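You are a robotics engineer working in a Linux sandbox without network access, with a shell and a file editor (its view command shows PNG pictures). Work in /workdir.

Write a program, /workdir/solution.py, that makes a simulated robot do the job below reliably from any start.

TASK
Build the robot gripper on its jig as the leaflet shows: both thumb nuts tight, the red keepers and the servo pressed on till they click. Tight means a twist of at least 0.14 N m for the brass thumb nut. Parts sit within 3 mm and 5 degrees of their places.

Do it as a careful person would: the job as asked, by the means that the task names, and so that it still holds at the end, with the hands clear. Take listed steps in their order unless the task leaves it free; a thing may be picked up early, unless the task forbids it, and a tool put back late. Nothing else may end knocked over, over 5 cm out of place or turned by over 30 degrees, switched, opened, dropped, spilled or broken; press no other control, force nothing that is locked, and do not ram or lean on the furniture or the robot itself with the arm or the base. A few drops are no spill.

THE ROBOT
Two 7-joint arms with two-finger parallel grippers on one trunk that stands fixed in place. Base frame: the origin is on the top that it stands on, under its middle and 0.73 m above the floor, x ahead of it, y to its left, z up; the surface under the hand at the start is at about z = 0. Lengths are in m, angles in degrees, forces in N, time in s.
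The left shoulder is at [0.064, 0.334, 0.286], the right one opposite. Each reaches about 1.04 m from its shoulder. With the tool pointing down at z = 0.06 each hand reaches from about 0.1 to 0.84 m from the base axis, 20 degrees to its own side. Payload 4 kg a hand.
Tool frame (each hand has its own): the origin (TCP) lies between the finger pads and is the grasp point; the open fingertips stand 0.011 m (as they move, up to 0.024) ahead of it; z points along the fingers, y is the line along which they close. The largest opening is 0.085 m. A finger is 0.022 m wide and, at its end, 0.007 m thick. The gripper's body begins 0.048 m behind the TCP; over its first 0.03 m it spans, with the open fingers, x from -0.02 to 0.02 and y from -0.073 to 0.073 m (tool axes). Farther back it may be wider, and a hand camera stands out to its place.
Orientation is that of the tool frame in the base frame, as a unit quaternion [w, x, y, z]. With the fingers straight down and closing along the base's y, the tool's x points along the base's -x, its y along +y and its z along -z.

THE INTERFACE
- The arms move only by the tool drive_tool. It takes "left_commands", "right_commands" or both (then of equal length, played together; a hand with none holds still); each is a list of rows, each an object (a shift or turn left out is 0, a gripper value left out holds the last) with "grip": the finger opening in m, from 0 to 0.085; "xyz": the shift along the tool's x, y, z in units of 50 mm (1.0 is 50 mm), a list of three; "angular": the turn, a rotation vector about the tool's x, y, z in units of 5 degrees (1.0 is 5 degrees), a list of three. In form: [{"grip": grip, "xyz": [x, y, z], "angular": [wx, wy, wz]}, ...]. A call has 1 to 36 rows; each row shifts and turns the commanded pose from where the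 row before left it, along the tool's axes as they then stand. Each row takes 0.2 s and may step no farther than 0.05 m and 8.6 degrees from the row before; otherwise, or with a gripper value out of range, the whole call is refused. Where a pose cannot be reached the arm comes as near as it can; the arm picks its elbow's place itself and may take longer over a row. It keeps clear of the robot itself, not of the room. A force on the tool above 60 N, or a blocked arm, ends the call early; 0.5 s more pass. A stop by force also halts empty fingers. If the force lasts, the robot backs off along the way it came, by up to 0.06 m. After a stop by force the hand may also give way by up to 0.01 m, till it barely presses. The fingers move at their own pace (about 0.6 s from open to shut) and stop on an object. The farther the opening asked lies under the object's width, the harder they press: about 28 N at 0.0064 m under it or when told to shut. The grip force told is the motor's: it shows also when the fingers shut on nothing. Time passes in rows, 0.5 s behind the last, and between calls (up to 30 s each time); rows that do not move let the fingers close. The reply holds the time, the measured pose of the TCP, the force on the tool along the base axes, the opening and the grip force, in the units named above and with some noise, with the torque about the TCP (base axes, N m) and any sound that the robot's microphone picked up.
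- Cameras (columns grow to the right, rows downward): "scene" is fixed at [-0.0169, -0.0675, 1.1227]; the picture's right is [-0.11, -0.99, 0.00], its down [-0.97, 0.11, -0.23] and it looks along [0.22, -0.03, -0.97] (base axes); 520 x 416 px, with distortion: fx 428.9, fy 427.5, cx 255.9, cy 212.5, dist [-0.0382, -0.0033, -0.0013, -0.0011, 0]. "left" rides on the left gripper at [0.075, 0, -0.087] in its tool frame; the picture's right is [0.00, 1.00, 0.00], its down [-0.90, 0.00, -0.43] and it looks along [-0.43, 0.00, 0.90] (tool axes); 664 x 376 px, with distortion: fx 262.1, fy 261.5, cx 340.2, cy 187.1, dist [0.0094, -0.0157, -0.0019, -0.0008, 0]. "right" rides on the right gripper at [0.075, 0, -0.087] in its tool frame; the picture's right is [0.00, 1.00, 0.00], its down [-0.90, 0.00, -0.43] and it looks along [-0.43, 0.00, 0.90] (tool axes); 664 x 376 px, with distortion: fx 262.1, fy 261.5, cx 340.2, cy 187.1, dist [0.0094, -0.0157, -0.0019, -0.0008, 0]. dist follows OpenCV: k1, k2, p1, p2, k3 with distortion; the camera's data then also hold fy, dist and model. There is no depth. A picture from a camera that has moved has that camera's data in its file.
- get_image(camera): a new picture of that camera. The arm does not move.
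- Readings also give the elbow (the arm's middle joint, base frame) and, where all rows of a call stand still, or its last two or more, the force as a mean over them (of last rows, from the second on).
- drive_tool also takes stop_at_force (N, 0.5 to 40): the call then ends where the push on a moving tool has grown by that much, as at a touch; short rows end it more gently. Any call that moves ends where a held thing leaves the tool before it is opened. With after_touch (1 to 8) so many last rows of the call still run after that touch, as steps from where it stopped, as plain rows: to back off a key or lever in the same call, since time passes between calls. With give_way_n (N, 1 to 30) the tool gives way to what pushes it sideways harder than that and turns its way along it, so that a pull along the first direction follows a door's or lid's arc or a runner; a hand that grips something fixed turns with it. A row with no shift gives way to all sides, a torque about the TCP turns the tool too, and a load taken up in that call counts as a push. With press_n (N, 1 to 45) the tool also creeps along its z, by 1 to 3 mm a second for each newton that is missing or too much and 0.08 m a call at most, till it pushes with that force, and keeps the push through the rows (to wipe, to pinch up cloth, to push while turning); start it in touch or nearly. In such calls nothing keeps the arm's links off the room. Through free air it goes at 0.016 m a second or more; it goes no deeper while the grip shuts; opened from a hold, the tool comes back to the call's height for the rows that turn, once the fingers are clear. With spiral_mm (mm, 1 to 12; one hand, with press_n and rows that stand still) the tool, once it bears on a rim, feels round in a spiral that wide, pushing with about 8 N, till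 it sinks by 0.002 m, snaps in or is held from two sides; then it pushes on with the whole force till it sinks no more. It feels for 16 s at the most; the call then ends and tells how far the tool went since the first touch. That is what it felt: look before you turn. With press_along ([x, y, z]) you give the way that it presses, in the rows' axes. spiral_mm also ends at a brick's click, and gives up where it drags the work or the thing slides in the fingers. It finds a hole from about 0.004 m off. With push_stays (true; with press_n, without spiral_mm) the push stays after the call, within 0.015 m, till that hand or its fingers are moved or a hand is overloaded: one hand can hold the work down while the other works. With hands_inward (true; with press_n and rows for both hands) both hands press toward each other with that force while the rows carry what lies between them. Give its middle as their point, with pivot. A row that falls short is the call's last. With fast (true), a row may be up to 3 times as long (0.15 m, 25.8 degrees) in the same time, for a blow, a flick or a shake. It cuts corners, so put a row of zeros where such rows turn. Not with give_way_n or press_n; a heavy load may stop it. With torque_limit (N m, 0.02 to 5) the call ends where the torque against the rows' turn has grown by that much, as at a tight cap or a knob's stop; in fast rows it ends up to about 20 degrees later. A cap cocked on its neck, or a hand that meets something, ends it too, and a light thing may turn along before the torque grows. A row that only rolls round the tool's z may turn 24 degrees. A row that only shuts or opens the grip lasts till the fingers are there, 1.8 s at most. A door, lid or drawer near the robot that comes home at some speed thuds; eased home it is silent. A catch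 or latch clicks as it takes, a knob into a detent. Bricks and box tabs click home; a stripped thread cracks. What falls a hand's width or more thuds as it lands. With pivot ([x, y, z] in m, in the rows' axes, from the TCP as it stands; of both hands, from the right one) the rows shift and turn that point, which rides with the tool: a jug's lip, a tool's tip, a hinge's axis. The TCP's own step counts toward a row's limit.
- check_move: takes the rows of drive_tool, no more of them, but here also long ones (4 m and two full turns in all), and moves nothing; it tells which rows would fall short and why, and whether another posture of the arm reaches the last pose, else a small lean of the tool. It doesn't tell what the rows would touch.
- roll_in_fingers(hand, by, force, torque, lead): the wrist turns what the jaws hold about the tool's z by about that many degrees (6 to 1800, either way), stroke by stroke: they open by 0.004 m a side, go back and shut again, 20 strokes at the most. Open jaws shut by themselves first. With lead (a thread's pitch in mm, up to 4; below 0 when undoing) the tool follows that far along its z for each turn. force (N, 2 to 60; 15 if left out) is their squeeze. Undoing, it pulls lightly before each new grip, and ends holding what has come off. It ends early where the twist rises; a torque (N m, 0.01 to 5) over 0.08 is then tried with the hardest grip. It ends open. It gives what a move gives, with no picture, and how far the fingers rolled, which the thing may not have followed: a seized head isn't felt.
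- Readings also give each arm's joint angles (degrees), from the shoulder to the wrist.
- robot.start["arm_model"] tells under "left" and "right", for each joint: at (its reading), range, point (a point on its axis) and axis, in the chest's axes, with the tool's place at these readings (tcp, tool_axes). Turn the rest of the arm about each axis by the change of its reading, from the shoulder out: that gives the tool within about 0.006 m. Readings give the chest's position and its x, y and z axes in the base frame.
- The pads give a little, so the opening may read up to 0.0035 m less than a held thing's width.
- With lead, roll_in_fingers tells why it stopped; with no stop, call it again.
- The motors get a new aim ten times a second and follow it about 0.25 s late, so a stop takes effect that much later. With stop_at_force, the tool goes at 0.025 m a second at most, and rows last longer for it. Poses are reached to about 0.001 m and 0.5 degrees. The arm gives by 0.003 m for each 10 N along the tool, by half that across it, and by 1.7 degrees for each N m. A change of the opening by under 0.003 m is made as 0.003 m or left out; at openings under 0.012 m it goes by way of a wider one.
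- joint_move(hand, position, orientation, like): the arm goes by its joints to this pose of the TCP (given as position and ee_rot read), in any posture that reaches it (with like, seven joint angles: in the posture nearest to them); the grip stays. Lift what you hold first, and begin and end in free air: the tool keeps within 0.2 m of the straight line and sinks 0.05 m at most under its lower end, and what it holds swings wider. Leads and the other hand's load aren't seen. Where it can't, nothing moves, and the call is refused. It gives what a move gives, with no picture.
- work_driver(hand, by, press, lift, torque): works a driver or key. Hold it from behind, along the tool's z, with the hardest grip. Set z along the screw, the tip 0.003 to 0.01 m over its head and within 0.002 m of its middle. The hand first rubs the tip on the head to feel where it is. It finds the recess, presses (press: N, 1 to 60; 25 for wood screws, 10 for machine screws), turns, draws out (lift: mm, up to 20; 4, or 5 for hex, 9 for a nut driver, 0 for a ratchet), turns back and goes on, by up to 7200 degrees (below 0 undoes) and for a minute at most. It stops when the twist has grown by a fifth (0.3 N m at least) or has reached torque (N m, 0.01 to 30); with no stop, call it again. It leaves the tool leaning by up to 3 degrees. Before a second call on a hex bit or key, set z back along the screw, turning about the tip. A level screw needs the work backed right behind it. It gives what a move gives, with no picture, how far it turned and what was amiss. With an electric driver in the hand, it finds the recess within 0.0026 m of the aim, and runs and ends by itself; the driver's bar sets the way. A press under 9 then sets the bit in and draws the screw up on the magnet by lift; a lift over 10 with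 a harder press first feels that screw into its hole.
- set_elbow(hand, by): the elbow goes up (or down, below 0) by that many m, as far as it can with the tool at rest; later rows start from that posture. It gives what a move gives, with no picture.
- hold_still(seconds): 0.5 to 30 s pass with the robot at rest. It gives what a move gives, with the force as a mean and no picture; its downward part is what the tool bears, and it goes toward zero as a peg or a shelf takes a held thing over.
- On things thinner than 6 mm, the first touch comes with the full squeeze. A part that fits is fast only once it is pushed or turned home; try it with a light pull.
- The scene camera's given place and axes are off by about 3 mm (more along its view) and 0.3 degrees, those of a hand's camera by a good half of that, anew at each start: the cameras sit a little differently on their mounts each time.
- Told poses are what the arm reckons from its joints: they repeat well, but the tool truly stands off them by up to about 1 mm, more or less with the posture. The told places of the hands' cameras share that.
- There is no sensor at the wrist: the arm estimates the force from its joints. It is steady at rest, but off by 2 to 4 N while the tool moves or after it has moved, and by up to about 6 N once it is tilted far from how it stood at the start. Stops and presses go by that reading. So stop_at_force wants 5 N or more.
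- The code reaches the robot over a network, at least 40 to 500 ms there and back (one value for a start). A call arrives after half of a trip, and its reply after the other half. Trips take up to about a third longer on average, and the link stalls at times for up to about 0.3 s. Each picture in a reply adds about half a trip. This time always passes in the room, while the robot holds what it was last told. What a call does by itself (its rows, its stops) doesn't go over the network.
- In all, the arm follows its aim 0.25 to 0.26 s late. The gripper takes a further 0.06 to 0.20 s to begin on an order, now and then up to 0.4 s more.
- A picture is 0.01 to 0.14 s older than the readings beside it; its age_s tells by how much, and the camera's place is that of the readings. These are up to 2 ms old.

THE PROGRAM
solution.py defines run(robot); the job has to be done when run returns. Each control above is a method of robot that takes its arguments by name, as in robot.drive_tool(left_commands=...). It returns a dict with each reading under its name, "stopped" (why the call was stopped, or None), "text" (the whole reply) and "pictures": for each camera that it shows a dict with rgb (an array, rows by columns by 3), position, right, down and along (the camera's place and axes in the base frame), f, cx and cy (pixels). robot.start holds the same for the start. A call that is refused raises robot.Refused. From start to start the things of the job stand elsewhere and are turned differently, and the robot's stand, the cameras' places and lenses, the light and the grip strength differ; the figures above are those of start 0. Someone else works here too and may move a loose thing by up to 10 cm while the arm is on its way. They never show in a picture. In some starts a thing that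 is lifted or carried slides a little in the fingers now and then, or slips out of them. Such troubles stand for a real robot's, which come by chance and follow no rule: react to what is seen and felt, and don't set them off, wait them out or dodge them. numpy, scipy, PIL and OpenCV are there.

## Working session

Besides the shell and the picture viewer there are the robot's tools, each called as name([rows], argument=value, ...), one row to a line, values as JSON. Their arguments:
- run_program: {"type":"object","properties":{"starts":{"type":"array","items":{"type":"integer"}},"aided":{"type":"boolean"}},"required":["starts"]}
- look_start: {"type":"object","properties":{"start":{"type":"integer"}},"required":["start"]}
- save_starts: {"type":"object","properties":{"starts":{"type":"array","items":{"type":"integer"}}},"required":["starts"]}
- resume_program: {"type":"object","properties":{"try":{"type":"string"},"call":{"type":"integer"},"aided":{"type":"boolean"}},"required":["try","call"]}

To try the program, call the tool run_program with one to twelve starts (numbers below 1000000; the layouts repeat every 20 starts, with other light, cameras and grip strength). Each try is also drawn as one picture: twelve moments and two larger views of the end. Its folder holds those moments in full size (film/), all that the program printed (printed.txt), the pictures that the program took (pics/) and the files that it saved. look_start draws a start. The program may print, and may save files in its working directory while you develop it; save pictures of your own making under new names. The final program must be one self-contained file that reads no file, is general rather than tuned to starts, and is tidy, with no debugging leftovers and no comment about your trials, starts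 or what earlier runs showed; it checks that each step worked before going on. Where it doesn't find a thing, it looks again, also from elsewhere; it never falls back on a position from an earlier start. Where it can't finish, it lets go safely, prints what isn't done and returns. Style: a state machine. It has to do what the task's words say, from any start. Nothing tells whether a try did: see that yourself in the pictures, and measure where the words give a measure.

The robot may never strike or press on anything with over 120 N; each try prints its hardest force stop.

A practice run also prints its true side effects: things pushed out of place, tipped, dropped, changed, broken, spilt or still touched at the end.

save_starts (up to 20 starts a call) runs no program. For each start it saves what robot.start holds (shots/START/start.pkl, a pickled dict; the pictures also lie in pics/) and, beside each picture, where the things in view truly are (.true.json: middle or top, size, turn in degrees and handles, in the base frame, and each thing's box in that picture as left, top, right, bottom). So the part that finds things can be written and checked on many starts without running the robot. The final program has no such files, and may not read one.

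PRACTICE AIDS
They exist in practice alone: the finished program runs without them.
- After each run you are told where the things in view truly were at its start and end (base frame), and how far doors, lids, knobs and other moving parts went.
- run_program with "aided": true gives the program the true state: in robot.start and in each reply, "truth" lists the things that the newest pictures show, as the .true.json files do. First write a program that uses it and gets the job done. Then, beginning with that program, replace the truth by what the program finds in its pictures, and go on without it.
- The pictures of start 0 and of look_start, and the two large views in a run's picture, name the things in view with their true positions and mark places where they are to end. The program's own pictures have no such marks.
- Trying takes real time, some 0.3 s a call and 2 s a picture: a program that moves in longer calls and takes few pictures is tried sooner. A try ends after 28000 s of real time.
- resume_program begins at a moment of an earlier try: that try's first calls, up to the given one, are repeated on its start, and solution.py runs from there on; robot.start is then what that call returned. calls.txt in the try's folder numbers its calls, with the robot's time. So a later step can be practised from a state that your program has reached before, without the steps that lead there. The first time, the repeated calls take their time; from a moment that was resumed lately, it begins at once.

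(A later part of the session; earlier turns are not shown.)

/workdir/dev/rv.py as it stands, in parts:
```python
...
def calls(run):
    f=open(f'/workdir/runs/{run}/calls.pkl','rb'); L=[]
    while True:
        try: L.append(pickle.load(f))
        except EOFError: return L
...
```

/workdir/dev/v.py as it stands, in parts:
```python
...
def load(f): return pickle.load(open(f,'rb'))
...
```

run_program(starts=[46,48,49,50,51,53,55,59,40,43,54,57])

```text
start 46: the program ran to its end; ended at 1426 s after 549 calls; force stops 0; side effects: none; picture: runs/021_start46/film.png
truly, at the start (base frame, m): white palm plate middle [0.232, 0.167, 0.028], turned 83.0 degrees; yellow-dot gripper finger middle [0.246, 0.63, 0.015], turned -96.0 degrees; yellow gear arm middle [0.341, 0.258, 0.019], turned 140.0 degrees; orange link middle [0.283, -0.169, 0.009], turned -95.0 degrees; blue-dot gripper finger middle [0.21, 0.364, 0.015], turned 16.0 degrees; blue gear arm middle [0.363, -0.087, 0.017], turned -124.0 degrees; orange link middle [0.441, -0.091, 0.009], turned -59.0 degrees; aluminium wrist stub middle [0.351, 0.114, 0.018], turned 165.0 degrees; white cover plate middle [0.417, 0.577, 0.012], turned 80.0 degrees; red pin keeper middle [0.369, -0.186, 0.009], turned 13.0 degrees; red pin keeper middle [0.418, -0.166, 0.009], turned 11.0 degrees; brass thumb nut middle [0.322, 0.018, 0.015], turned -83.0 degrees; brass thumb nut middle [0.481, 0.187, 0.007], turned 71.0 degrees; black servo middle [0.152, -0.215, 0.019], turned -43.0 degrees; leaflet middle [0.622, 0.162, 0.133], turned -90.0 degrees
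truly, at the end (base frame, m): white palm plate middle [0.32, 0.16, 0.029], turned 180.0 degrees; yellow-dot gripper finger middle [0.361, 0.069, 0.023], turned 166.0 degrees; yellow gear arm middle [0.35, 0.128, 0.028], turned 180.0 degrees; orange link middle [0.348, 0.096, 0.025], turned 145.0 degrees; blue-dot gripper finger middle [0.279, 0.069, 0.023], turned -166.0 degrees; blue gear arm middle [0.289, 0.129, 0.025], turned -180.0 degrees; orange link middle [0.291, 0.096, 0.025], turned -145.0 degrees; aluminium wrist stub middle [0.319, 0.224, 0.025], turned -179.0 degrees; white cover plate middle [0.323, 0.16, 0.037], turned -180.0 degrees; red pin keeper middle [0.268, 0.097, 0.034], turned 14.0 degrees; red pin keeper middle [0.372, 0.097, 0.034], turned -14.0 degrees; brass thumb nut middle [0.32, 0.174, 0.045], turned -49.0 degrees; brass thumb nut middle [0.32, 0.22, 0.045], turned -155.0 degrees; black servo middle [0.326, 0.138, 0.054], turned -179.0 degrees
The gripper is built.

start 48: the program ran to its end; ended at 1219 s after 516 calls; force stops 0; side effects: none; picture: runs/021_start48/film.png
truly, at the start (base frame, m): white palm plate middle [0.168, 0.118, 0.021], turned 98.0 degrees; yellow-dot gripper finger middle [0.39, 0.591, 0.017], turned 48.0 degrees; yellow gear arm middle [0.197, 0.038, 0.008], turned 8.0 degrees; blue-dot gripper finger middle [0.48, 0.48, 0.023], turned -94.0 degrees; blue gear arm middle [0.365, -0.132, 0.017], turned -125.0 degrees; orange link middle [0.373, -0.227, 0.009], turned -87.0 degrees; aluminium wrist stub middle [0.389, 0.082, 0.013], turned 94.0 degrees; white cover plate middle [0.428, 0.355, 0.02], turned 35.0 degrees; red pin keeper middle [0.27, -0.325, 0.017], turned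 0.0 degrees; red pin keeper middle [0.372, -0.304, 0.009], turned 32.0 degrees; brass thumb nut middle [0.41, 0.024, 0.007], turned 104.0 degrees; brass thumb nut middle [0.445, -0.201, 0.011], turned -127.0 degrees; black servo middle [0.286, -0.391, 0.019], turned 144.0 degrees; leaflet middle [0.617, 0.199, 0.133], turned -90.0 degrees
truly, at the end (base frame, m): white palm plate middle [0.32, 0.11, 0.029], turned 180.0 degrees; yellow-dot gripper finger middle [0.361, 0.019, 0.023], turned 166.0 degrees; yellow gear arm middle [0.35, 0.078, 0.028], turned -180.0 degrees; orange link middle [0.348, 0.046, 0.025], turned -35.0 degrees; blue-dot gripper finger middle [0.279, 0.019, 0.023], turned -166.0 degrees; blue gear arm middle [0.29, 0.079, 0.025], turned -180.0 degrees; orange link middle [0.291, 0.046, 0.025], turned -145.0 degrees; aluminium wrist stub middle [0.32, 0.174, 0.025], turned 180.0 degrees; white cover plate middle [0.324, 0.11, 0.037], turned 180.0 degrees; red pin keeper middle [0.268, 0.047, 0.034], turned 13.0 degrees; red pin keeper middle [0.372, 0.047, 0.034], turned -14.0 degrees; brass thumb nut middle [0.321, 0.17, 0.045], turned 66.0 degrees; brass thumb nut middle [0.32, 0.124, 0.045], turned -133.0 degrees; black servo middle [0.326, 0.088, 0.054], turned 180.0 degrees
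The gripper is built.

start 49: the program ran to its end; ended at 1523 s after 677 calls; force stops 0; side effects: none; picture: runs/021_start49/film.png
truly, at the start (base frame, m): white palm plate middle [0.219, 0.46, 0.029], turned 65.0 degrees; yellow-dot gripper finger middle [0.227, 0.587, 0.02], turned -123.0 degrees; yellow gear arm middle [0.3, 0.206, 0.016], turned 134.0 degrees; orange link middle [0.361, -0.181, 0.009], turned -66.0 degrees; blue-dot gripper finger middle [0.412, 0.649, 0.015], turned -66.0 degrees; blue gear arm middle [0.358, -0.069, 0.017], turned -123.0 degrees; orange link middle [0.286, -0.199, 0.009], turned -91.0 degrees; aluminium wrist stub middle [0.422, 0.065, 0.01], turned -13.0 degrees; white cover plate middle [0.362, 0.502, 0.02], turned -6.0 degrees; red pin keeper middle [0.27, -0.275, 0.017], turned 0.0 degrees; red pin keeper middle [0.32, -0.275, 0.017], turned 0.0 degrees; brass thumb nut middle [0.184, 0.007, 0.007], turned -34.0 degrees; brass thumb nut middle [0.309, 0.115, 0.017], turned -10.0 degrees; black servo middle [0.38, -0.342, 0.01], turned 11.0 degrees; leaflet middle [0.609, 0.181, 0.133], turned -90.0 degrees
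truly, at the end (base frame, m): white palm plate middle [0.32, 0.16, 0.029], turned 180.0 degrees; yellow-dot gripper finger middle [0.361, 0.069, 0.023], turned 166.0 degrees; yellow gear arm middle [0.35, 0.127, 0.028], turned -180.0 degrees; orange link middle [0.348, 0.096, 0.025], turned 145.0 degrees; blue-dot gripper finger middle [0.279, 0.068, 0.023], turned -166.0 degrees; blue gear arm middle [0.29, 0.128, 0.025], turned -180.0 degrees; orange link middle [0.291, 0.096, 0.025], turned -144.0 degrees; aluminium wrist stub middle [0.32, 0.224, 0.025], turned 180.0 degrees; white cover plate middle [0.323, 0.16, 0.037], turned 180.0 degrees; red pin keeper middle [0.268, 0.096, 0.034], turned 14.0 degrees; red pin keeper middle [0.372, 0.096, 0.034], turned -14.0 degrees; brass thumb nut middle [0.321, 0.22, 0.045], turned -71.0 degrees; brass thumb nut middle [0.32, 0.174, 0.045], turned 87.0 degrees; black servo middle [0.326, 0.138, 0.054], turned 180.0 degrees
Trouble in state 'carry': stopped in row 18 (right hand): the held thing left the tool; the commanded pose is now the measured one
Trouble in state 'carry': stopped in row 5 (left hand): the held thing left the tool; the commanded pose is now the measured one
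The gripper is built.

start 50: the program ran to its end; ended at 1616 s after 767 calls; force stops 0; side effects: none; picture: runs/021_start50/film.png
truly, at the start (base frame, m): white palm plate middle [0.247, 0.468, 0.033], turned 78.0 degrees; yellow-dot gripper finger middle [0.26, 0.326, 0.014], turned 10.0 degrees; yellow gear arm middle [0.34, -0.19, 0.016], turned -54.0 degrees; orange link middle [0.24, -0.204, 0.01], turned -86.0 degrees; blue-dot gripper finger middle [0.483, 0.49, 0.017], turned 97.0 degrees; blue gear arm middle [0.31, -0.073, 0.017], turned -129.0 degrees; orange link middle [0.282, -0.193, 0.009], turned -91.0 degrees; aluminium wrist stub middle [0.283, 0.159, 0.018], turned 109.0 degrees; white cover plate middle [0.207, 0.25, 0.017], turned 96.0 degrees; red pin keeper middle [0.22, -0.275, 0.017], turned 0.0 degrees; red pin keeper middle [0.27, -0.275, 0.017], turned 0.0 degrees; brass thumb nut middle [0.48, -0.139, 0.007], turned -121.0 degrees; brass thumb nut middle [0.212, -0.32, 0.007], turned 23.0 degrees; black servo middle [0.253, 0.069, 0.027], turned -76.0 degrees; leaflet middle [0.58, 0.149, 0.133], turned -91.0 degrees
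truly, at the end (base frame, m): white palm plate middle [0.27, 0.16, 0.029], turned 180.0 degrees; yellow-dot gripper finger middle [0.311, 0.069, 0.023], turned 166.0 degrees; yellow gear arm middle [0.3, 0.127, 0.028], turned 180.0 degrees; orange link middle [0.299, 0.096, 0.025], turned -35.0 degrees; blue-dot gripper finger middle [0.229, 0.069, 0.023], turned -166.0 degrees; blue gear arm middle [0.24, 0.128, 0.025], turned 179.0 degrees; orange link middle [0.241, 0.096, 0.025], turned 34.0 degrees; aluminium wrist stub middle [0.271, 0.224, 0.025], turned 179.0 degrees; white cover plate middle [0.273, 0.16, 0.037], turned 180.0 degrees; red pin keeper middle [0.322, 0.096, 0.034], turned -14.0 degrees; red pin keeper middle [0.218, 0.097, 0.034], turned 14.0 degrees; brass thumb nut middle [0.27, 0.22, 0.045], turned -150.0 degrees; brass thumb nut middle [0.27, 0.174, 0.045], turned 60.0 degrees; black servo middle [0.276, 0.138, 0.054], turned 180.0 degrees
Trouble in state 'lay_down': there is no place to look from
Trouble in state 'carry': stopped in row 13 (left hand): the held thing left the tool; the commanded pose is now the measured one
The gripper is built.

start 51: the program ran to its end; ended at 1364 s after 514 calls; force stops 0; side effects: none; picture: runs/021_start51/film.png
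truly, at the start (base frame, m): white palm plate middle [0.399, 0.233, 0.029], turned 89.0 degrees; yellow-dot gripper finger middle [0.305, 0.572, 0.018], turned -167.0 degrees; yellow gear arm middle [0.338, 0.133, 0.016], turned -138.0 degrees; orange link middle [0.377, -0.253, 0.009], turned -119.0 degrees; blue-dot gripper finger middle [0.469, 0.431, 0.019], turned 58.0 degrees; blue gear arm middle [0.365, -0.132, 0.017], turned -125.0 degrees; orange link middle [0.32, -0.245, 0.017], turned -90.0 degrees; aluminium wrist stub middle [0.154, 0.281, 0.01], turned -163.0 degrees; white cover plate middle [0.481, 0.1, 0.008], turned 2.0 degrees; red pin keeper middle [0.27, -0.325, 0.017], turned 0.0 degrees; red pin keeper middle [0.32, -0.325, 0.017], turned 0.0 degrees; brass thumb nut middle [0.515, -0.216, 0.007], turned 128.0 degrees; brass thumb nut middle [0.517, -0.168, 0.007], turned 60.0 degrees; black servo middle [0.306, 0.014, 0.027], turned 36.0 degrees; leaflet middle [0.624, 0.1, 0.133], turned -90.0 degrees
truly, at the end (base frame, m): white palm plate middle [0.32, 0.11, 0.029], turned 180.0 degrees; yellow-dot gripper finger middle [0.361, 0.019, 0.023], turned 166.0 degrees; yellow gear arm middle [0.35, 0.077, 0.028], turned 180.0 degrees; orange link middle [0.348, 0.046, 0.025], turned -35.0 degrees; blue-dot gripper finger middle [0.28, 0.019, 0.023], turned -166.0 degrees; blue gear arm middle [0.29, 0.078, 0.025], turned 180.0 degrees; orange link middle [0.291, 0.046, 0.025], turned -145.0 degrees; aluminium wrist stub middle [0.32, 0.174, 0.025], turned -180.0 degrees; white cover plate middle [0.323, 0.11, 0.037], turned 180.0 degrees; red pin keeper middle [0.372, 0.046, 0.034], turned -15.0 degrees; red pin keeper middle [0.268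, 0.046, 0.034], turned 14.0 degrees; brass thumb nut middle [0.321, 0.17, 0.045], turned 46.0 degrees; brass thumb nut middle [0.32, 0.124, 0.045], turned -44.0 degrees; black servo middle [0.326, 0.088, 0.054], turned 180.0 degrees
The gripper is built.

start 53: the program ran to its end; ended at 1254 s after 537 calls; force stops 0; side effects: none; picture: runs/021_start53/film.png
truly, at the start (base frame, m): white palm plate middle [0.353, 0.344, 0.032], turned 3.0 degrees; yellow-dot gripper finger middle [0.356, 0.644, 0.015], turned 120.0 degrees; yellow gear arm middle [0.471, -0.047, 0.012], turned 39.0 degrees; orange link middle [0.258, -0.202, 0.009], turned -90.0 degrees; blue-dot gripper finger middle [0.459, 0.472, 0.022], turned -37.0 degrees; blue gear arm middle [0.366, -0.09, 0.017], turned -121.0 degrees; orange link middle [0.378, -0.209, 0.009], turned -98.0 degrees; aluminium wrist stub middle [0.227, 0.058, 0.011], turned -6.0 degrees; white cover plate middle [0.388, 0.175, 0.016], turned -24.0 degrees; red pin keeper middle [0.27, -0.275, 0.017], turned 0.0 degrees; red pin keeper middle [0.32, -0.275, 0.017], turned 0.0 degrees; brass thumb nut middle [0.192, -0.057, 0.007], turned -142.0 degrees; brass thumb nut middle [0.199, -0.307, 0.007], turned 11.0 degrees; black servo middle [0.515, -0.143, 0.019], turned -171.0 degrees; leaflet middle [0.618, 0.164, 0.133], turned -90.0 degrees
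truly, at the end (base frame, m): white palm plate middle [0.32, 0.16, 0.029], turned -180.0 degrees; yellow-dot gripper finger middle [0.361, 0.069, 0.023], turned 166.0 degrees; yellow gear arm middle [0.35, 0.128, 0.028], turned -180.0 degrees; orange link middle [0.292, 0.096, 0.025], turned 35.0 degrees; blue-dot gripper finger middle [0.279, 0.069, 0.023], turned -166.0 degrees; blue gear arm middle [0.29, 0.129, 0.025], turned -179.0 degrees; orange link middle [0.349, 0.097, 0.025], turned -35.0 degrees; aluminium wrist stub middle [0.32, 0.224, 0.025], turned -180.0 degrees; white cover plate middle [0.324, 0.16, 0.037], turned -179.0 degrees; red pin keeper middle [0.268, 0.096, 0.034], turned -166.0 degrees; red pin keeper middle [0.372, 0.097, 0.034], turned 166.0 degrees; brass thumb nut middle [0.32, 0.174, 0.045], turned -81.0 degrees; brass thumb nut middle [0.32, 0.22, 0.045], turned -129.0 degrees; black servo middle [0.327, 0.138, 0.054], turned -179.0 degrees
The gripper is built.

start 55: the program ran to its end; ended at 1373 s after 583 calls; force stops 0; side effects: none; picture: runs/021_start55/film.png
truly, at the start (base frame, m): white palm plate middle [0.278, 0.393, 0.033], turned -95.0 degrees; yellow-dot gripper finger middle [0.316, 0.123, 0.023], turned -127.0 degrees; yellow gear arm middle [0.236, -0.094, 0.014], turned -169.0 degrees; orange link middle [0.283, -0.253, 0.009], turned -90.0 degrees; blue-dot gripper finger middle [0.398, 0.476, 0.025], turned -73.0 degrees; blue gear arm middle [0.362, -0.13, 0.017], turned -139.0 degrees; orange link middle [0.379, -0.242, 0.009], turned -119.0 degrees; aluminium wrist stub middle [0.41, 0.266, 0.01], turned -94.0 degrees; white cover plate middle [0.237, 0.484, 0.017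], turned 92.0 degrees; red pin keeper middle [0.27, -0.325, 0.017], turned 0.0 degrees; red pin keeper middle [0.352, -0.32, 0.009], turned -3.0 degrees; brass thumb nut middle [0.229, -0.014, 0.007], turned 136.0 degrees; brass thumb nut middle [0.426, -0.252, 0.011], turned -78.0 degrees; black servo middle [0.179, -0.352, 0.019], turned -81.0 degrees; leaflet middle [0.62, 0.05, 0.133], turned -87.0 degrees
truly, at the end (base frame, m): white palm plate middle [0.32, 0.11, 0.029], turned -180.0 degrees; yellow-dot gripper finger middle [0.361, 0.019, 0.023], turned 166.0 degrees; yellow gear arm middle [0.35, 0.078, 0.028], turned -180.0 degrees; orange link middle [0.292, 0.046, 0.025], turned 35.0 degrees; blue-dot gripper finger middle [0.28, 0.019, 0.023], turned -166.0 degrees; blue gear arm middle [0.29, 0.078, 0.025], turned -180.0 degrees; orange link middle [0.348, 0.046, 0.025], turned -35.0 degrees; aluminium wrist stub middle [0.32, 0.174, 0.025], turned -180.0 degrees; white cover plate middle [0.323, 0.11, 0.037], turned -180.0 degrees; red pin keeper middle [0.372, 0.047, 0.034], turned -14.0 degrees; red pin keeper middle [0.268, 0.046, 0.034], turned 14.0 degrees; brass thumb nut middle [0.32, 0.17, 0.045], turned 23.0 degrees; brass thumb nut middle [0.32, 0.124, 0.045], turned -172.0 degrees; black servo middle [0.326, 0.088, 0.054], turned -180.0 degrees
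The gripper is built.

start 59: the program ran to its end; ended at 1329 s after 553 calls; force stops 0; side effects: none; picture: runs/021_start59/film.png
truly, at the start (base frame, m): white palm plate middle [0.308, 0.362, 0.033], turned 0.0 degrees; yellow-dot gripper finger middle [0.367, 0.518, 0.024], turned 2.0 degrees; yellow gear arm middle [0.258, 0.032, 0.016], turned -127.0 degrees; orange link middle [0.231, -0.254, 0.012], turned -90.0 degrees; blue-dot gripper finger middle [0.462, 0.477, 0.015], turned 178.0 degrees; blue gear arm middle [0.313, -0.131, 0.017], turned -129.0 degrees; orange link middle [0.282, -0.224, 0.011], turned -88.0 degrees; aluminium wrist stub middle [0.4, 0.369, 0.017], turned 180.0 degrees; white cover plate middle [0.362, 0.149, 0.014], turned -107.0 degrees; red pin keeper middle [0.22, -0.325, 0.017], turned 0.0 degrees; red pin keeper middle [0.325, -0.237, 0.009], turned -14.0 degrees; brass thumb nut middle [0.364, -0.329, 0.011], turned 123.0 degrees; brass thumb nut middle [0.367, -0.256, 0.011], turned 59.0 degrees; black servo middle [0.064, -0.143, 0.019], turned -27.0 degrees; leaflet middle [0.567, 0.044, 0.133], turned -91.0 degrees
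truly, at the end (base frame, m): white palm plate middle [0.27, 0.11, 0.029], turned 179.0 degrees; yellow-dot gripper finger middle [0.311, 0.019, 0.023], turned 166.0 degrees; yellow gear arm middle [0.3, 0.078, 0.028], turned -180.0 degrees; orange link middle [0.241, 0.046, 0.025], turned 35.0 degrees; blue-dot gripper finger middle [0.229, 0.019, 0.023], turned -166.0 degrees; blue gear arm middle [0.24, 0.079, 0.025], turned 180.0 degrees; orange link middle [0.298, 0.046, 0.025], turned 146.0 degrees; aluminium wrist stub middle [0.27, 0.174, 0.025], turned 180.0 degrees; white cover plate middle [0.273, 0.11, 0.037], turned 180.0 degrees; red pin keeper middle [0.218, 0.047, 0.034], turned -166.0 degrees; red pin keeper middle [0.322, 0.047, 0.034], turned -14.0 degrees; brass thumb nut middle [0.271, 0.17, 0.045], turned 85.0 degrees; brass thumb nut middle [0.27, 0.124, 0.045], turned 48.0 degrees; black servo middle [0.276, 0.088, 0.054], turned 180.0 degrees
The gripper is built.

start 40: the program ran to its end; ended at 1383 s after 577 calls; force stops 0; side effects: none; picture: runs/021_start40/film.png
truly, at the start (base frame, m): white palm plate middle [0.172, 0.19, 0.023], turned -91.0 degrees; yellow-dot gripper finger middle [0.394, 0.427, 0.015], turned 100.0 degrees; yellow gear arm middle [0.303, 0.011, 0.016], turned 9.0 degrees; orange link middle [0.252, -0.397, 0.01], turned -85.0 degrees; blue-dot gripper finger middle [0.426, 0.084, 0.015], turned 41.0 degrees; blue gear arm middle [0.365, -0.281, 0.017], turned -125.0 degrees; orange link middle [0.358, -0.413, 0.009], turned -92.0 degrees; aluminium wrist stub middle [0.469, 0.268, 0.016], turned 160.0 degrees; white cover plate middle [0.183, 0.04, 0.011], turned 43.0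 degrees; red pin keeper middle [0.27, -0.475, 0.017], turned 0.0 degrees; red pin keeper middle [0.32, -0.475, 0.017], turned 0.0 degrees; brass thumb nut middle [0.315, -0.08, 0.015], turned 93.0 degrees; brass thumb nut middle [0.27, -0.126, 0.015], turned 65.0 degrees; black servo middle [0.608, -0.32, 0.019], turned 33.0 degrees; leaflet middle [0.62, -0.05, 0.133], turned -91.0 degrees
truly, at the end (base frame, m): white palm plate middle [0.32, -0.04, 0.029], turned 180.0 degrees; yellow-dot gripper finger middle [0.361, -0.131, 0.023], turned 166.0 degrees; yellow gear arm middle [0.35, -0.072, 0.028], turned -180.0 degrees; orange link middle [0.349, -0.104, 0.025], turned -35.0 degrees; blue-dot gripper finger middle [0.28, -0.131, 0.023], turned -166.0 degrees; blue gear arm middle [0.29, -0.071, 0.025], turned -180.0 degrees; orange link middle [0.291, -0.104, 0.025], turned -144.0 degrees; aluminium wrist stub middle [0.321, 0.024, 0.025], turned 178.0 degrees; white cover plate middle [0.324, -0.04, 0.037], turned 179.0 degrees; red pin keeper middle [0.268, -0.104, 0.034], turned 14.0 degrees; black servo middle [0.326, -0.062, 0.054], turned 180.0 degrees
The gripper is built.

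start 43: the program ran to its end; ended at 1418 s after 579 calls; force stops 0; side effects: none; picture: runs/021_start43/film.png
truly, at the start (base frame, m): white palm plate middle [0.225, 0.219, 0.033], turned -45.0 degrees; yellow-dot gripper finger middle [0.166, 0.385, 0.017], turned -91.0 degrees; yellow gear arm middle [0.396, -0.064, 0.008], turned -95.0 degrees; orange link middle [0.305, -0.412, 0.009], turned -96.0 degrees; blue-dot gripper finger middle [0.315, 0.061, 0.023], turned 178.0 degrees; blue gear arm middle [0.323, -0.269, 0.017], turned -125.0 degrees; orange link middle [0.237, -0.359, 0.009], turned -92.0 degrees; aluminium wrist stub middle [0.211, -0.188, 0.014], turned 22.0 degrees; white cover plate middle [0.208, 0.051, 0.016], turned -153.0 degrees; red pin keeper middle [0.22, -0.475, 0.017], turned 0.0 degrees; red pin keeper middle [0.27, -0.475, 0.017], turned 0.0 degrees; brass thumb nut middle [0.386, -0.366, 0.011], turned 36.0 degrees; brass thumb nut middle [0.255, -0.068, 0.017], turned 43.0 degrees; black servo middle [0.044, -0.146, 0.019], turned 106.0 degrees; leaflet middle [0.568, -0.091, 0.133], turned -91.0 degrees
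truly, at the end (base frame, m): white palm plate middle [0.27, -0.04, 0.029], turned 180.0 degrees; yellow-dot gripper finger middle [0.311, -0.131, 0.023], turned 166.0 degrees; yellow gear arm middle [0.3, -0.072, 0.028], turned 180.0 degrees; orange link middle [0.299, -0.104, 0.025], turned -36.0 degrees; blue-dot gripper finger middle [0.229, -0.131, 0.023], turned -166.0 degrees; blue gear arm middle [0.24, -0.071, 0.025], turned -179.0 degrees; orange link middle [0.241, -0.104, 0.025], turned 35.0 degrees; aluminium wrist stub middle [0.271, 0.023, 0.025], turned 179.0 degrees; white cover plate middle [0.273, -0.041, 0.037], turned 180.0 degrees; red pin keeper middle [0.218, -0.104, 0.034], turned -166.0 degrees; red pin keeper middle [0.322, -0.104, 0.034], turned 166.0 degrees; brass thumb nut middle [0.27, 0.02, 0.045], turned -43.0 degrees; brass thumb nut middle [0.27, -0.026, 0.045], turned 24.0 degrees; black servo middle [0.276, -0.063, 0.054], turned 180.0 degrees
The gripper is built.

start 54: the program ran to its end; ended at 1209 s after 533 calls; force stops 0; side effects: none; picture: runs/021_start54/film.png
truly, at the start (base frame, m): white palm plate middle [0.311, 0.159, 0.033], turned -94.0 degrees; yellow-dot gripper finger middle [0.549, 0.227, 0.015], turned -11.0 degrees; yellow gear arm middle [0.208, -0.285, 0.008], turned 137.0 degrees; orange link middle [0.285, -0.371, 0.009], turned -89.0 degrees; blue-dot gripper finger middle [0.47, 0.232, 0.02], turned 19.0 degrees; blue gear arm middle [0.368, -0.287, 0.017], turned -142.0 degrees; orange link middle [0.358, -0.412, 0.009], turned -98.0 degrees; aluminium wrist stub middle [0.463, -0.021, 0.01], turned 143.0 degrees; white cover plate middle [0.196, 0.023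, 0.012], turned -36.0 degrees; red pin keeper middle [0.27, -0.475, 0.017], turned 0.0 degrees; red pin keeper middle [0.32, -0.475, 0.017], turned 0.0 degrees; brass thumb nut middle [0.365, -0.482, 0.011], turned 52.0 degrees; brass thumb nut middle [0.29, -0.124, 0.015], turned -159.0 degrees; black servo middle [0.389, -0.144, 0.027], turned -104.0 degrees; leaflet middle [0.624, -0.05, 0.133], turned -90.0 degrees
truly, at the end (base frame, m): white palm plate middle [0.32, -0.04, 0.029], turned -180.0 degrees; yellow-dot gripper finger middle [0.361, -0.131, 0.023], turned 166.0 degrees; orange link middle [0.292, -0.104, 0.025], turned 35.0 degrees; blue-dot gripper finger middle [0.28, -0.131, 0.023], turned -166.0 degrees; blue gear arm middle [0.29, -0.072, 0.025], turned -180.0 degrees; orange link middle [0.348, -0.104, 0.025], turned -35.0 degrees; aluminium wrist stub middle [0.32, 0.024, 0.025], turned 179.0 degrees; white cover plate middle [0.323, -0.04, 0.037], turned 180.0 degrees; red pin keeper middle [0.372, -0.104, 0.034], turned 166.0 degrees; red pin keeper middle [0.268, -0.104, 0.034], turned 14.0 degrees; brass thumb nut middle [0.32, -0.026, 0.045], turned 96.0 degrees; brass thumb nut middle [0.32, 0.02, 0.045], turned -146.0 degrees; black servo middle [0.326, -0.062, 0.054], turned 180.0 degrees
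Trouble in state 'carry': stopped in row 6 (right hand): the held thing left the tool; the commanded pose is now the measured one
The gripper is built.

start 57: the program ran to its end; ended at 1466 s after 567 calls; force stops 0; side effects: none; picture: runs/021_start57/film.png
truly, at the start (base frame, m): white palm plate middle [0.381, 0.236, 0.033], turned -85.0 degrees; yellow-dot gripper finger middle [0.522, 0.229, 0.015], turned -15.0 degrees; yellow gear arm middle [0.2, -0.504, 0.008], turned -87.0 degrees; orange link middle [0.251, -0.389, 0.01], turned -97.0 degrees; blue-dot gripper finger middle [0.294, 0.392, 0.022], turned 158.0 degrees; blue gear arm middle [0.365, -0.281, 0.017], turned -125.0 degrees; orange link middle [0.304, -0.402, 0.009], turned -90.0 degrees; aluminium wrist stub middle [0.223, 0.079, 0.016], turned 73.0 degrees; white cover plate middle [0.384, 0.091, 0.018], turned -6.0 degrees; red pin keeper middle [0.27, -0.475, 0.017], turned 0.0 degrees; red pin keeper middle [0.352, -0.453, 0.009], turned 22.0 degrees; brass thumb nut middle [0.479, -0.39, 0.011], turned 91.0 degrees; leaflet middle [0.619, -0.08, 0.133], turned -93.0 degrees
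truly, at the end (base frame, m): white palm plate middle [0.32, -0.04, 0.029], turned -180.0 degrees; yellow-dot gripper finger middle [0.361, -0.131, 0.023], turned 166.0 degrees; yellow gear arm middle [0.35, -0.072, 0.028], turned -179.0 degrees; orange link middle [0.349, -0.104, 0.025], turned -35.0 degrees; blue-dot gripper finger middle [0.28, -0.131, 0.023], turned -166.0 degrees; blue gear arm middle [0.29, -0.072, 0.025], turned -180.0 degrees; orange link middle [0.292, -0.104, 0.025], turned 36.0 degrees; white cover plate middle [0.324, -0.04, 0.037], turned 180.0 degrees; red pin keeper middle [0.268, -0.104, 0.034], turned -165.0 degrees; red pin keeper middle [0.372, -0.103, 0.034], turned 166.0 degrees; black servo middle [0.326, -0.062, 0.054], turned 180.0 degrees
The gripper is built.
```

View /workdir/runs/021_start40/film.png

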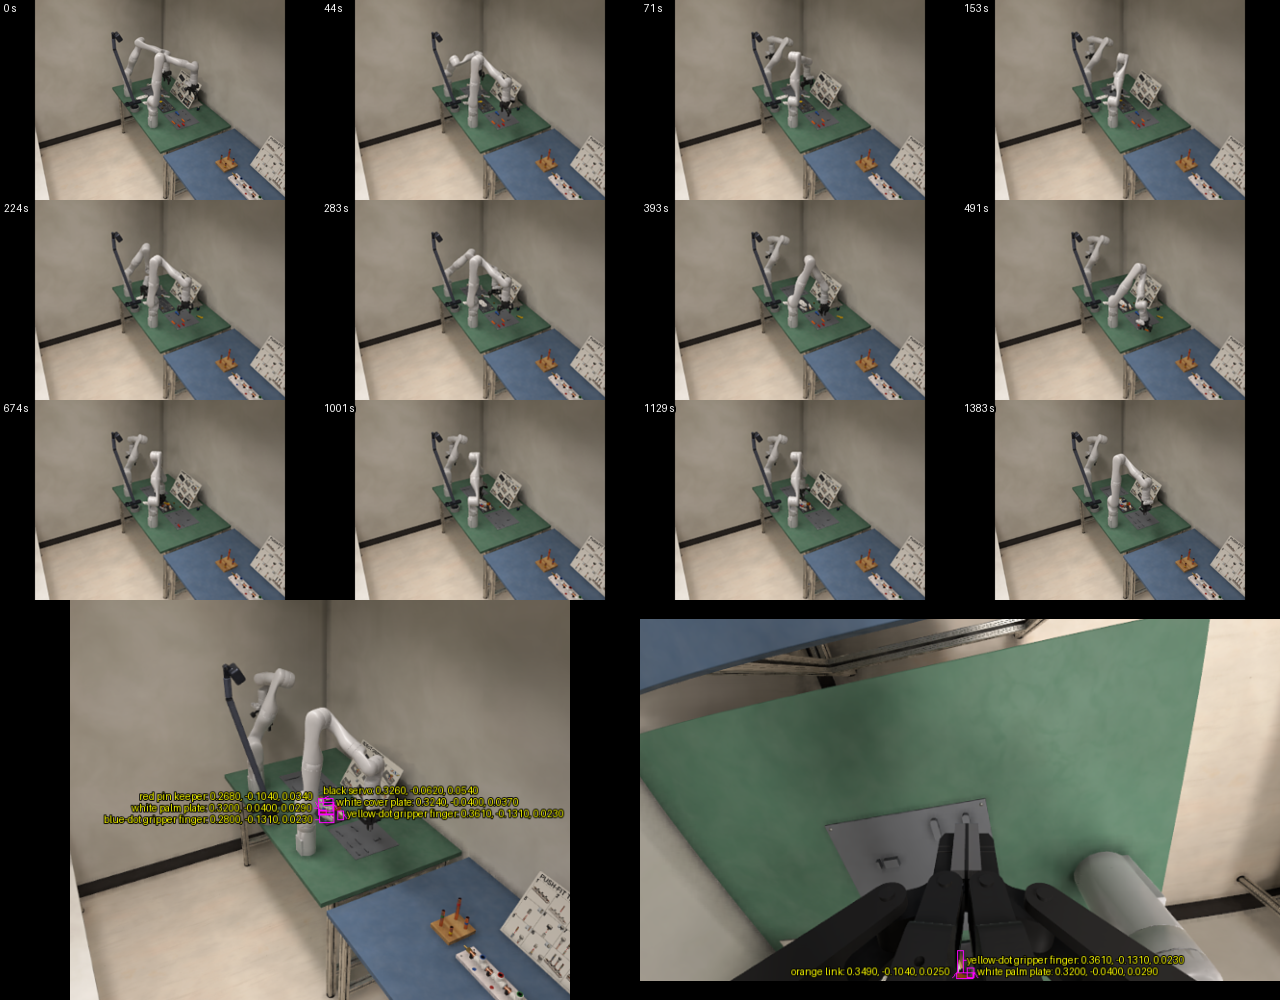

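```bash
cd /workdir; cp solution.py /tmp/solution_021.py; cp -r src /tmp/src_021; ls runs/021_start40 runs/021_start40/film; ls runs/021_start40/pics | tail -4; grep -n "roll_in" runs/021_start40/calls.txt | cut -c1-260; tail -30 runs/021_start40/calls.txt | cut -c1-220
```

```text
runs/021_start40:
calls.txt
film
film.png
pics
printed.txt
solution.py

runs/021_start40/film:
00_0s.png
01_44s.png
02_71s.png
03_153s.png
04_224s.png
05_283s.png
06_393s.png
07_491s.png
08_674s.png
09_1001s.png
10_1129s.png
11_1383s.png
612_right.json
612_right.png
621_right.json
621_right.png
463:463 884.7 s roll_in_fingers
465:465 943.2 s roll_in_fingers
467:467 1001.3 s roll_in_fingers
469:469 1014.6 s roll_in_fingers
471:471 1026.5 s roll_in_fingers
503:503 1129.0 s roll_in_fingers
505:505 1187.6 s roll_in_fingers
507:507 1246.8 s roll_in_fingers
509:509 1259.9 s roll_in_fingers
511:511 1271.7 s roll_in_fingers
548 1337.1 s check_move
549 1338.4 s drive_tool
550 1338.5 s get_image
551 1339.6 s check_move
552 1341.0 s drive_tool
553 1342.7 s drive_tool
554 1346.0 s drive_tool
555 1347.4 s drive_tool
556 1347.6 s get_image
557 1349.2 s drive_tool
558 1349.7 s check_move
559 1357.3 s drive_tool
560 1357.5 s get_image
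561 1360.0 s drive_tool
562 1361.0 s drive_tool
563 1362.1 s drive_tool
564 1363.8 s drive_tool
565 1365.4 s drive_tool
566 1366.7 s drive_tool
567 1366.9 s check_move
568 1368.5 s drive_tool
569 1368.7 s get_image
570 1371.9 s drive_tool
571 1373.4 s drive_tool
572 1376.1 s drive_tool
573 1377.7 s drive_tool
574 1377.9 s check_move
575 1379.0 s drive_tool
576 1379.2 s check_move
577 1383.2 s drive_tool
```

```bash
cd /workdir; python3 - <<'E'
import glob,cv2,numpy as np
ims=[]
for s in (40,43,46,48,49,50,51,53,54,55,57,59):
    f=sorted(glob.glob(f'runs/021_start{s}/pics/*.png'),key=lambda p:int(p.split('/')[-1].split('_')[0]))[-1]
    im=cv2.imread(f)[0:330,140:540].copy(); cv2.putText(im,str(s),(5,22),0,0.8,(0,255,255),2); ims.append(im)
    L=[l.split() for l in open(f'runs/021_start{s}/calls.txt')]
    L=[l for l in L if l and l[0].isdigit()]
    print(s,[round(float(b[1])-float(a[1])) for a,b in zip(L,L[1:]) if 'roll' in b[3]])
cv2.imwrite('view/a.png',np.vstack([np.hstack(ims[i:i+4]) for i in (0,4,8)]))
E
```

```text
40 [58, 58, 57, 12, 11, 58, 58, 58, 12, 11]
43 [58, 58, 58, 15, 12, 57, 58, 64, 11, 11]
46 [58, 58, 58, 12, 11, 58, 58, 58, 12, 12]
48 [58, 58, 57, 12, 11, 57, 58, 58, 12, 11]
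49 [57, 58, 58, 12, 14, 58, 57, 57, 13, 12]
50 [48, 57, 57, 20, 11, 48, 56, 57, 21, 11]
51 [58, 58, 59, 12, 11, 58, 58, 59, 15, 11]
53 [58, 57, 57, 12, 11, 57, 57, 58, 12, 11]
54 [58, 57, 57, 14, 12, 57, 58, 58, 12, 11]
55 [58, 58, 58, 15, 11, 58, 59, 58, 12, 11]
57 [57, 58, 58, 12, 11, 57, 57, 58, 27, 12]
59 [48, 57, 57, 21, 15, 57, 58, 58, 12, 11]
```

View /workdir/view/a.png

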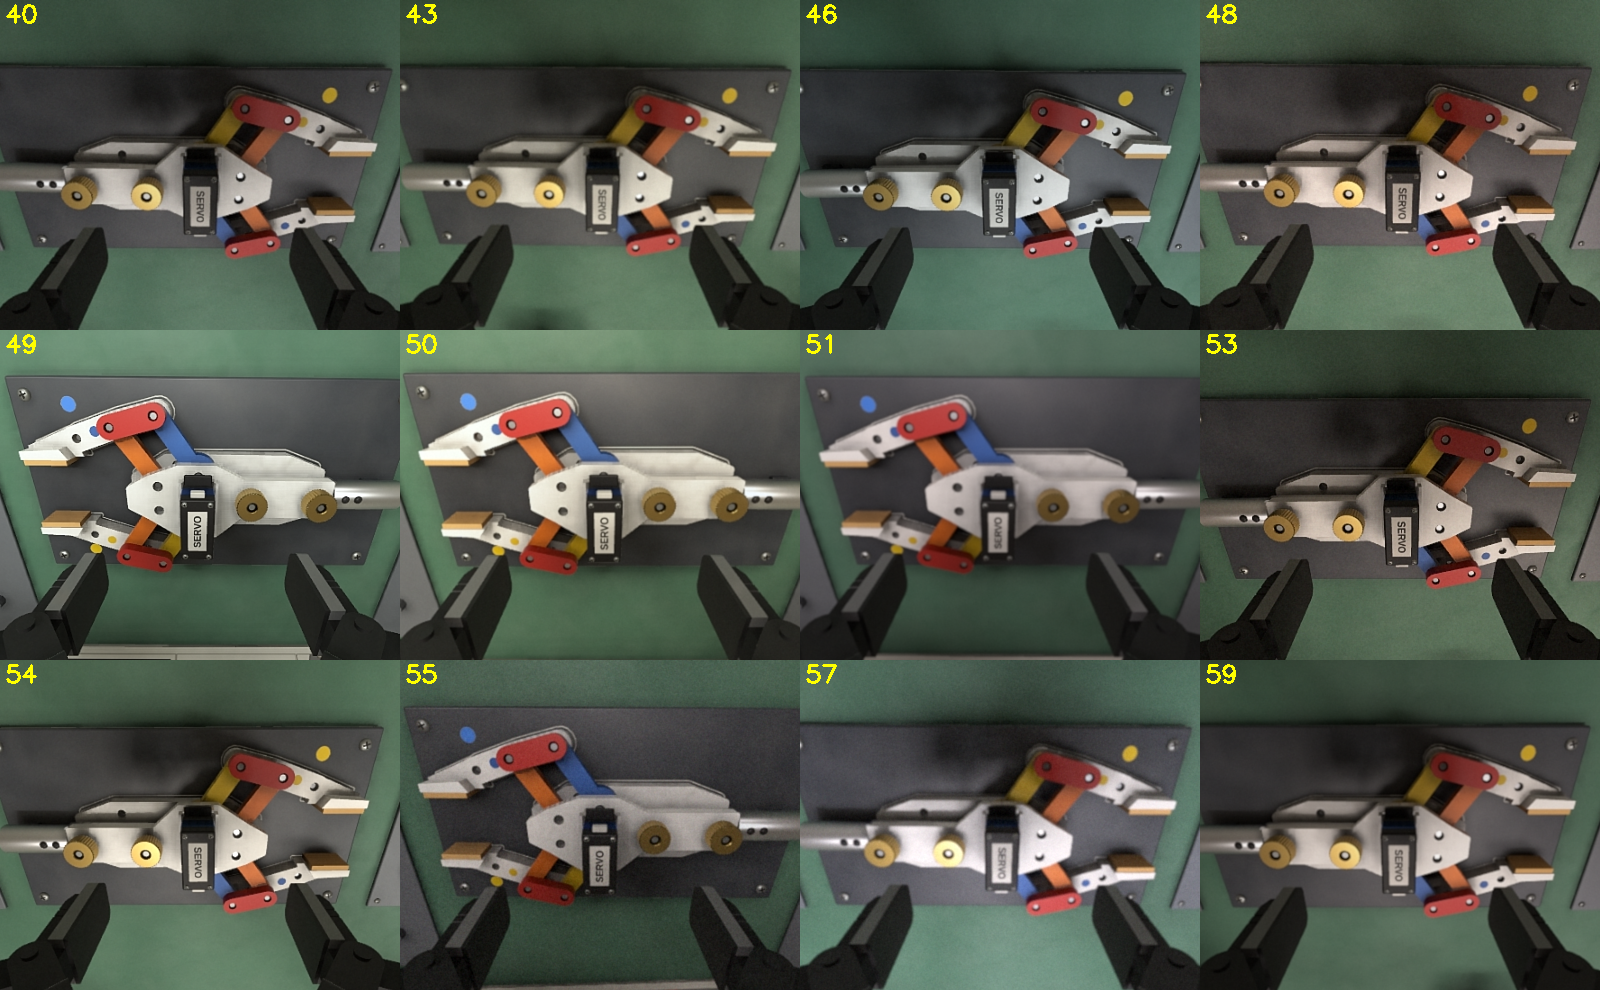

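```bash
cd /workdir; cat dev/t_flip.py; cat dev/trace.py
```

```text
LEFT={(542.8,12.9):'keeper',(375.9,-16.3):'keeper',(373.8,-46.9):'nutmount',(409.3,209.2):'nut',(459.2,24.3):'nut drop',(577,53):'drop',(542.1,35.8):'drop',(376.3,-5):'drop',(450.9,87.9):'drop'}
GOAL_UP=[Z]; _run=run
def run(robot):
    p=1000*np.array(robot.start['left_position'][:2]); k=min(LEFT,key=lambda k:np.linalg.norm(p-k)); sc=LEFT[k] if np.linalg.norm(p-k)<0.9 else ''
    log('STATE','scenario',sc,p)
    todo=[8]*('keeper' in sc)+[11]*('nut' in sc)+[5]*('gear' in sc); pf=Planner.plan_for; tries=[0]
    def plan_for(s,part):
        if todo:
            q=s.place.parts[todo[0]]; tries[0]+=1; T_.m.attempts.clear()
            if q.pose is not None and tries[0]<24:
                t=true_of(q)
                if not (t and t[0]=='true-est' and np.linalg.norm(t[1])<10 and t[3]>150):
                    GOAL_UP[0]=-Z; pl=s.moving(q)
                    if pl: return pl
                else:
                    log('FLIPPED',q.kind.name,tilt(q.pose))
                    if 'keeper' in sc: q.pose=q.kind.facing(q.pose)
                    if 'nutmount' in sc:
                        fa=q.found_at; flip=turned(np.eye(4),turn(X,180),q.shape.centre); q.found_at=lambda f:fa(f@flip if f[2,2]<-.5 else f); q.found_at(q.pose); q.kind.key=None; Assembler.TWISTS=(.22,)*5; Assembler.MOST_ATTEMPTS=8
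                    if sc in('nut','gear'): q.lose()
            todo.pop()
        GOAL_UP[0]=Z; return pf(s,part)
    Planner.plan_for=plan_for
    if 'drop' in sc:
        mv=Arm.move; n=[0]; rng=np.random.default_rng()
        def move(s,*path,step=49,opening=None):
            m=T_.m
            if step==25 and not todo and n[0]<5 and rng.random()<0.22 and len(path)>2:
                n[0]+=1; mv(s,*path[:rng.integers(1,len(path))],step=step); log('TESTDROP',m.load.kind.name,s.tool[:3,3]); s.grip(min(85,s.opening+5)); s.grip(0); raise Interrupted('test drop')
            mv(s,*path,step=step,opening=opening)
        Arm.move=move
    _run(robot)
import pickle, time, traceback, resource
np.set_printoptions(suppress=True,precision=2,linewidth=200)
RESUME=None; LOGNAME='log.txt'; SAVE=True
class T_: n=0; clock=0; f=None; truth={}; t0=time.process_time()
TRUE={'palm plate':'white palm plate','blue-dot finger':'blue-dot gripper finger','yellow-dot finger':'yellow-dot gripper finger','wrist stub':'aluminium wrist stub','red keeper':'red pin keeper','cover plate':'white cover plate','thumb nut':'brass thumb nut','servo':'black servo'}
def fmt_(x):
    if isinstance(x,(float,np.floating)): return f'{x:.2f}'
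    if isinstance(x,tuple): return '('+' '.join(map(fmt_,x))+')'
    return str(x)
def log(*a):
    if T_.f is None: T_.f=open(LOGNAME,'w')
    print(f'{T_.n} {T_.clock:.0f}s',*map(fmt_,a),*([time.strftime('%H:%M'),resource.getrusage(0).ru_maxrss//1024] if a[0]=='STATE' and a[1]=='choose' else []),file=T_.f,flush=True)
def true_of(part):
    L=[t for t in T_.truth if t['name']==TRUE.get(part.kind.name,part.kind.name)]
    if not L or part.pose is None: return [(t['centre'],t['tilt']) for t in L]
    t=min(L,key=lambda t:np.linalg.norm(1000*np.array(t['centre'])-part.centre)); return 'true-est',np.round(1000*np.array(t['centre'])-part.centre,1),'tilt',t['tilt']
def log_part(p): log('part',p.kind.name,None if p.pose is None else (np.round(p.centre,1),'tilt',tilt(p.pose)),'score',getattr(p,'score',None),true_of(p))
def log_plan(p): log('plan',p.part.kind.name,p.arm.side,'mount' if p.mounting else 'move','cost',p.cost,'w',p.width,p.opening,'hold',np.round(apply(p.hold,(0,0,fingertip(p.width))),1),p.hold[:3,2],'at',np.round(p.pick[:3,3]),'roll',round(p.arm.roll(p.pick)),'to',np.round((p.target@p.hold)[:3,3]),round(p.arm.roll(p.target@p.hold)))
def log_held(plan,fit,exp):
    R=plan.arm.tool[:3,:3]; c=fit.shape.centre
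    log('held',fit.score,'d',R.T@(apply(fit.pose,c)-apply(exp,c)),'rot',R.T@turn_vector(fit.pose[:3,:3]@exp[:3,:3].T),'open',plan.arm.opening)
AIM=0; LADDER=False
def aim_error(m):
    if not AIM or m.plan.misses: return m.goal
    if not hasattr(m.plan,'err'): m.plan.err=turn(Z,np.random.uniform(0,360))@X*np.random.uniform(.6,1)*AIM; log('AIMERR',m.plan.err)
    return shifted(m.goal,m.plan.err)
def nut_truth(arm,part):
    if not T_.truth: return ''
    arm.look(); return [(t['centre'][2],t['yaw']) for t in T_.truth if 'nut' in t['name'] and np.linalg.norm(1000*np.array(t['centre'])-part.centre)<20]
def ladder(m):
    part=m.place.parts[-3]; arm,tool=m.planner.overhead(part); v=m.views_from([(arm,tool,WIDEST)])[0]; seat=m.place.jig_in(v)@part.seat
    g=pose(seat[:3,3]+(8.7+fingertip(20))*Z,tool[:3,:3]); arm.move(shifted(g,15*Z),opening=30)
    for tq in (0.22,0.3,0.4,0.5,0.7,1.0,1.5):
        arm.feel(pose(g[:3,3],arm.tool[:3,:3]),8); r=arm.call("roll_in_fingers",hand=arm.side,by=200,torque=tq,lead=0.2); log('LADDER',tq,nut_truth(arm,part),arm.tool[:3,3]-g[:3,3])
        if 'torque' not in str(r['stopped']): break
    arm.move(shifted(arm.tool,60*Z))
def checkpoint(m):
    P=m.place
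    if SAVE and P.table: pickle.dump(dict(parts=[(p.pose,p.mounted,p.fixed) for p in P.parts],jig=P.jig.pose,leaflet=P.leaflet.pose,plan=P.table.__dict__,err=[a.camera_error for a in m.arms],start={k:v for k,v in m.arms[0].readings.items() if k!='pictures'}),open(f'ck{T_.n}.pkl','wb'))
def restore(m,d):
    P=m.place
    for p,q in zip(P.parts,d['parts']): p.pose,p.mounted,p.fixed=q
    P.jig.pose=P.trays.pose=P.rests.pose=d['jig']; P.leaflet.pose=d['leaflet']; P.table=TableMap.__new__(TableMap); P.table.__dict__=d['plan']; P.walls=P.table.walls(); m.surveys=1
    for a,e in zip(m.arms,d['err']): a.camera_error=e
class Rec_:
    def __init__(s,r):
        s.r=r; s.start=dict(r.start); s.Refused=r.Refused; s.f=open('calls.pkl','wb') if SAVE else None; s.put('start',{},r.start)
    def put(s,name,k,r):
        if not s.f: return
        if isinstance(r,dict): r={**r,'pictures':{c:{a:b for a,b in p.items() if a!='rgb'} for c,p in (r.get('pictures') or {}).items()}}
        pickle.dump((name,k,r),s.f); s.f.flush()
    def __getattr__(s,name):
        def call(**k):
            T_.n+=1
            try: r=getattr(s.r,name)(**k)
            except s.Refused as e: s.put(name,k,str(e)); log('REFUSED',name,str(e)); raise
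            s.put(name,k,r); T_.clock=r.get('clock',T_.clock)
            if name=='get_image': T_.truth=r.get('truth') or []
            ex={a:b for a,b in r.items() if a[:5] not in('left_','chest') and a[:6]!='right_' and a not in('text','truth','pictures','clock','every row is in reach') and b is not None and 'joints allow' not in a}
            if ex and name!='get_image': log('  !',name,str(ex).replace('the force on the tool changed by as much as was asked; the commanded pose now lies on the row\'s line, as far along as the tool got','touch')[:400])
            return r
        return call
def run(robot):
    r=Rec_(robot)
    try:
        if RESUME:
            d=pickle.load(open(RESUME,'rb')); r.start={**d['start'],**r.start}; m=Assembler(r); restore(m,d); T_.n=int(RESUME.split('ck')[-1][:-4])
        else: m=Assembler(r)
        T_.m=m; m.run()
        if LADDER and m.place.next_part() is None and np.random.rand()<LADDER: ladder(m)
    except Exception: log(traceback.format_exc()); raise
    finally: log('END cpu',time.process_time()-T_.t0)
```

```bash
cd /workdir; python3 - <<'E'
import glob,cv2,numpy as np,json
# look for search triples (camera high, ~257 mm) after the surveys
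for s in (49,50,54):
    fs=sorted(glob.glob(f'runs/021_start{s}/pics/*.json'),key=lambda p:int(p.split('/')[-1].split('_')[0]))
    out=[]
    for f in fs:
        if 'true' in f: continue
        j=json.load(open(f)); 
        if 'position' in j and abs(j['position'][2]-0.257)<0.004: out.append(f.split('/')[-1][:-5])
    print(s,out)
E
```

```text
49 ['083_left', '086_left', '089_left', '283_right', '286_right', '289_right', '521_left', '524_left', '527_left', '693_right', '696_right', '699_right']
50 ['698_left', '701_left', '704_left']
54 ['311_right', '314_right', '317_right']
```

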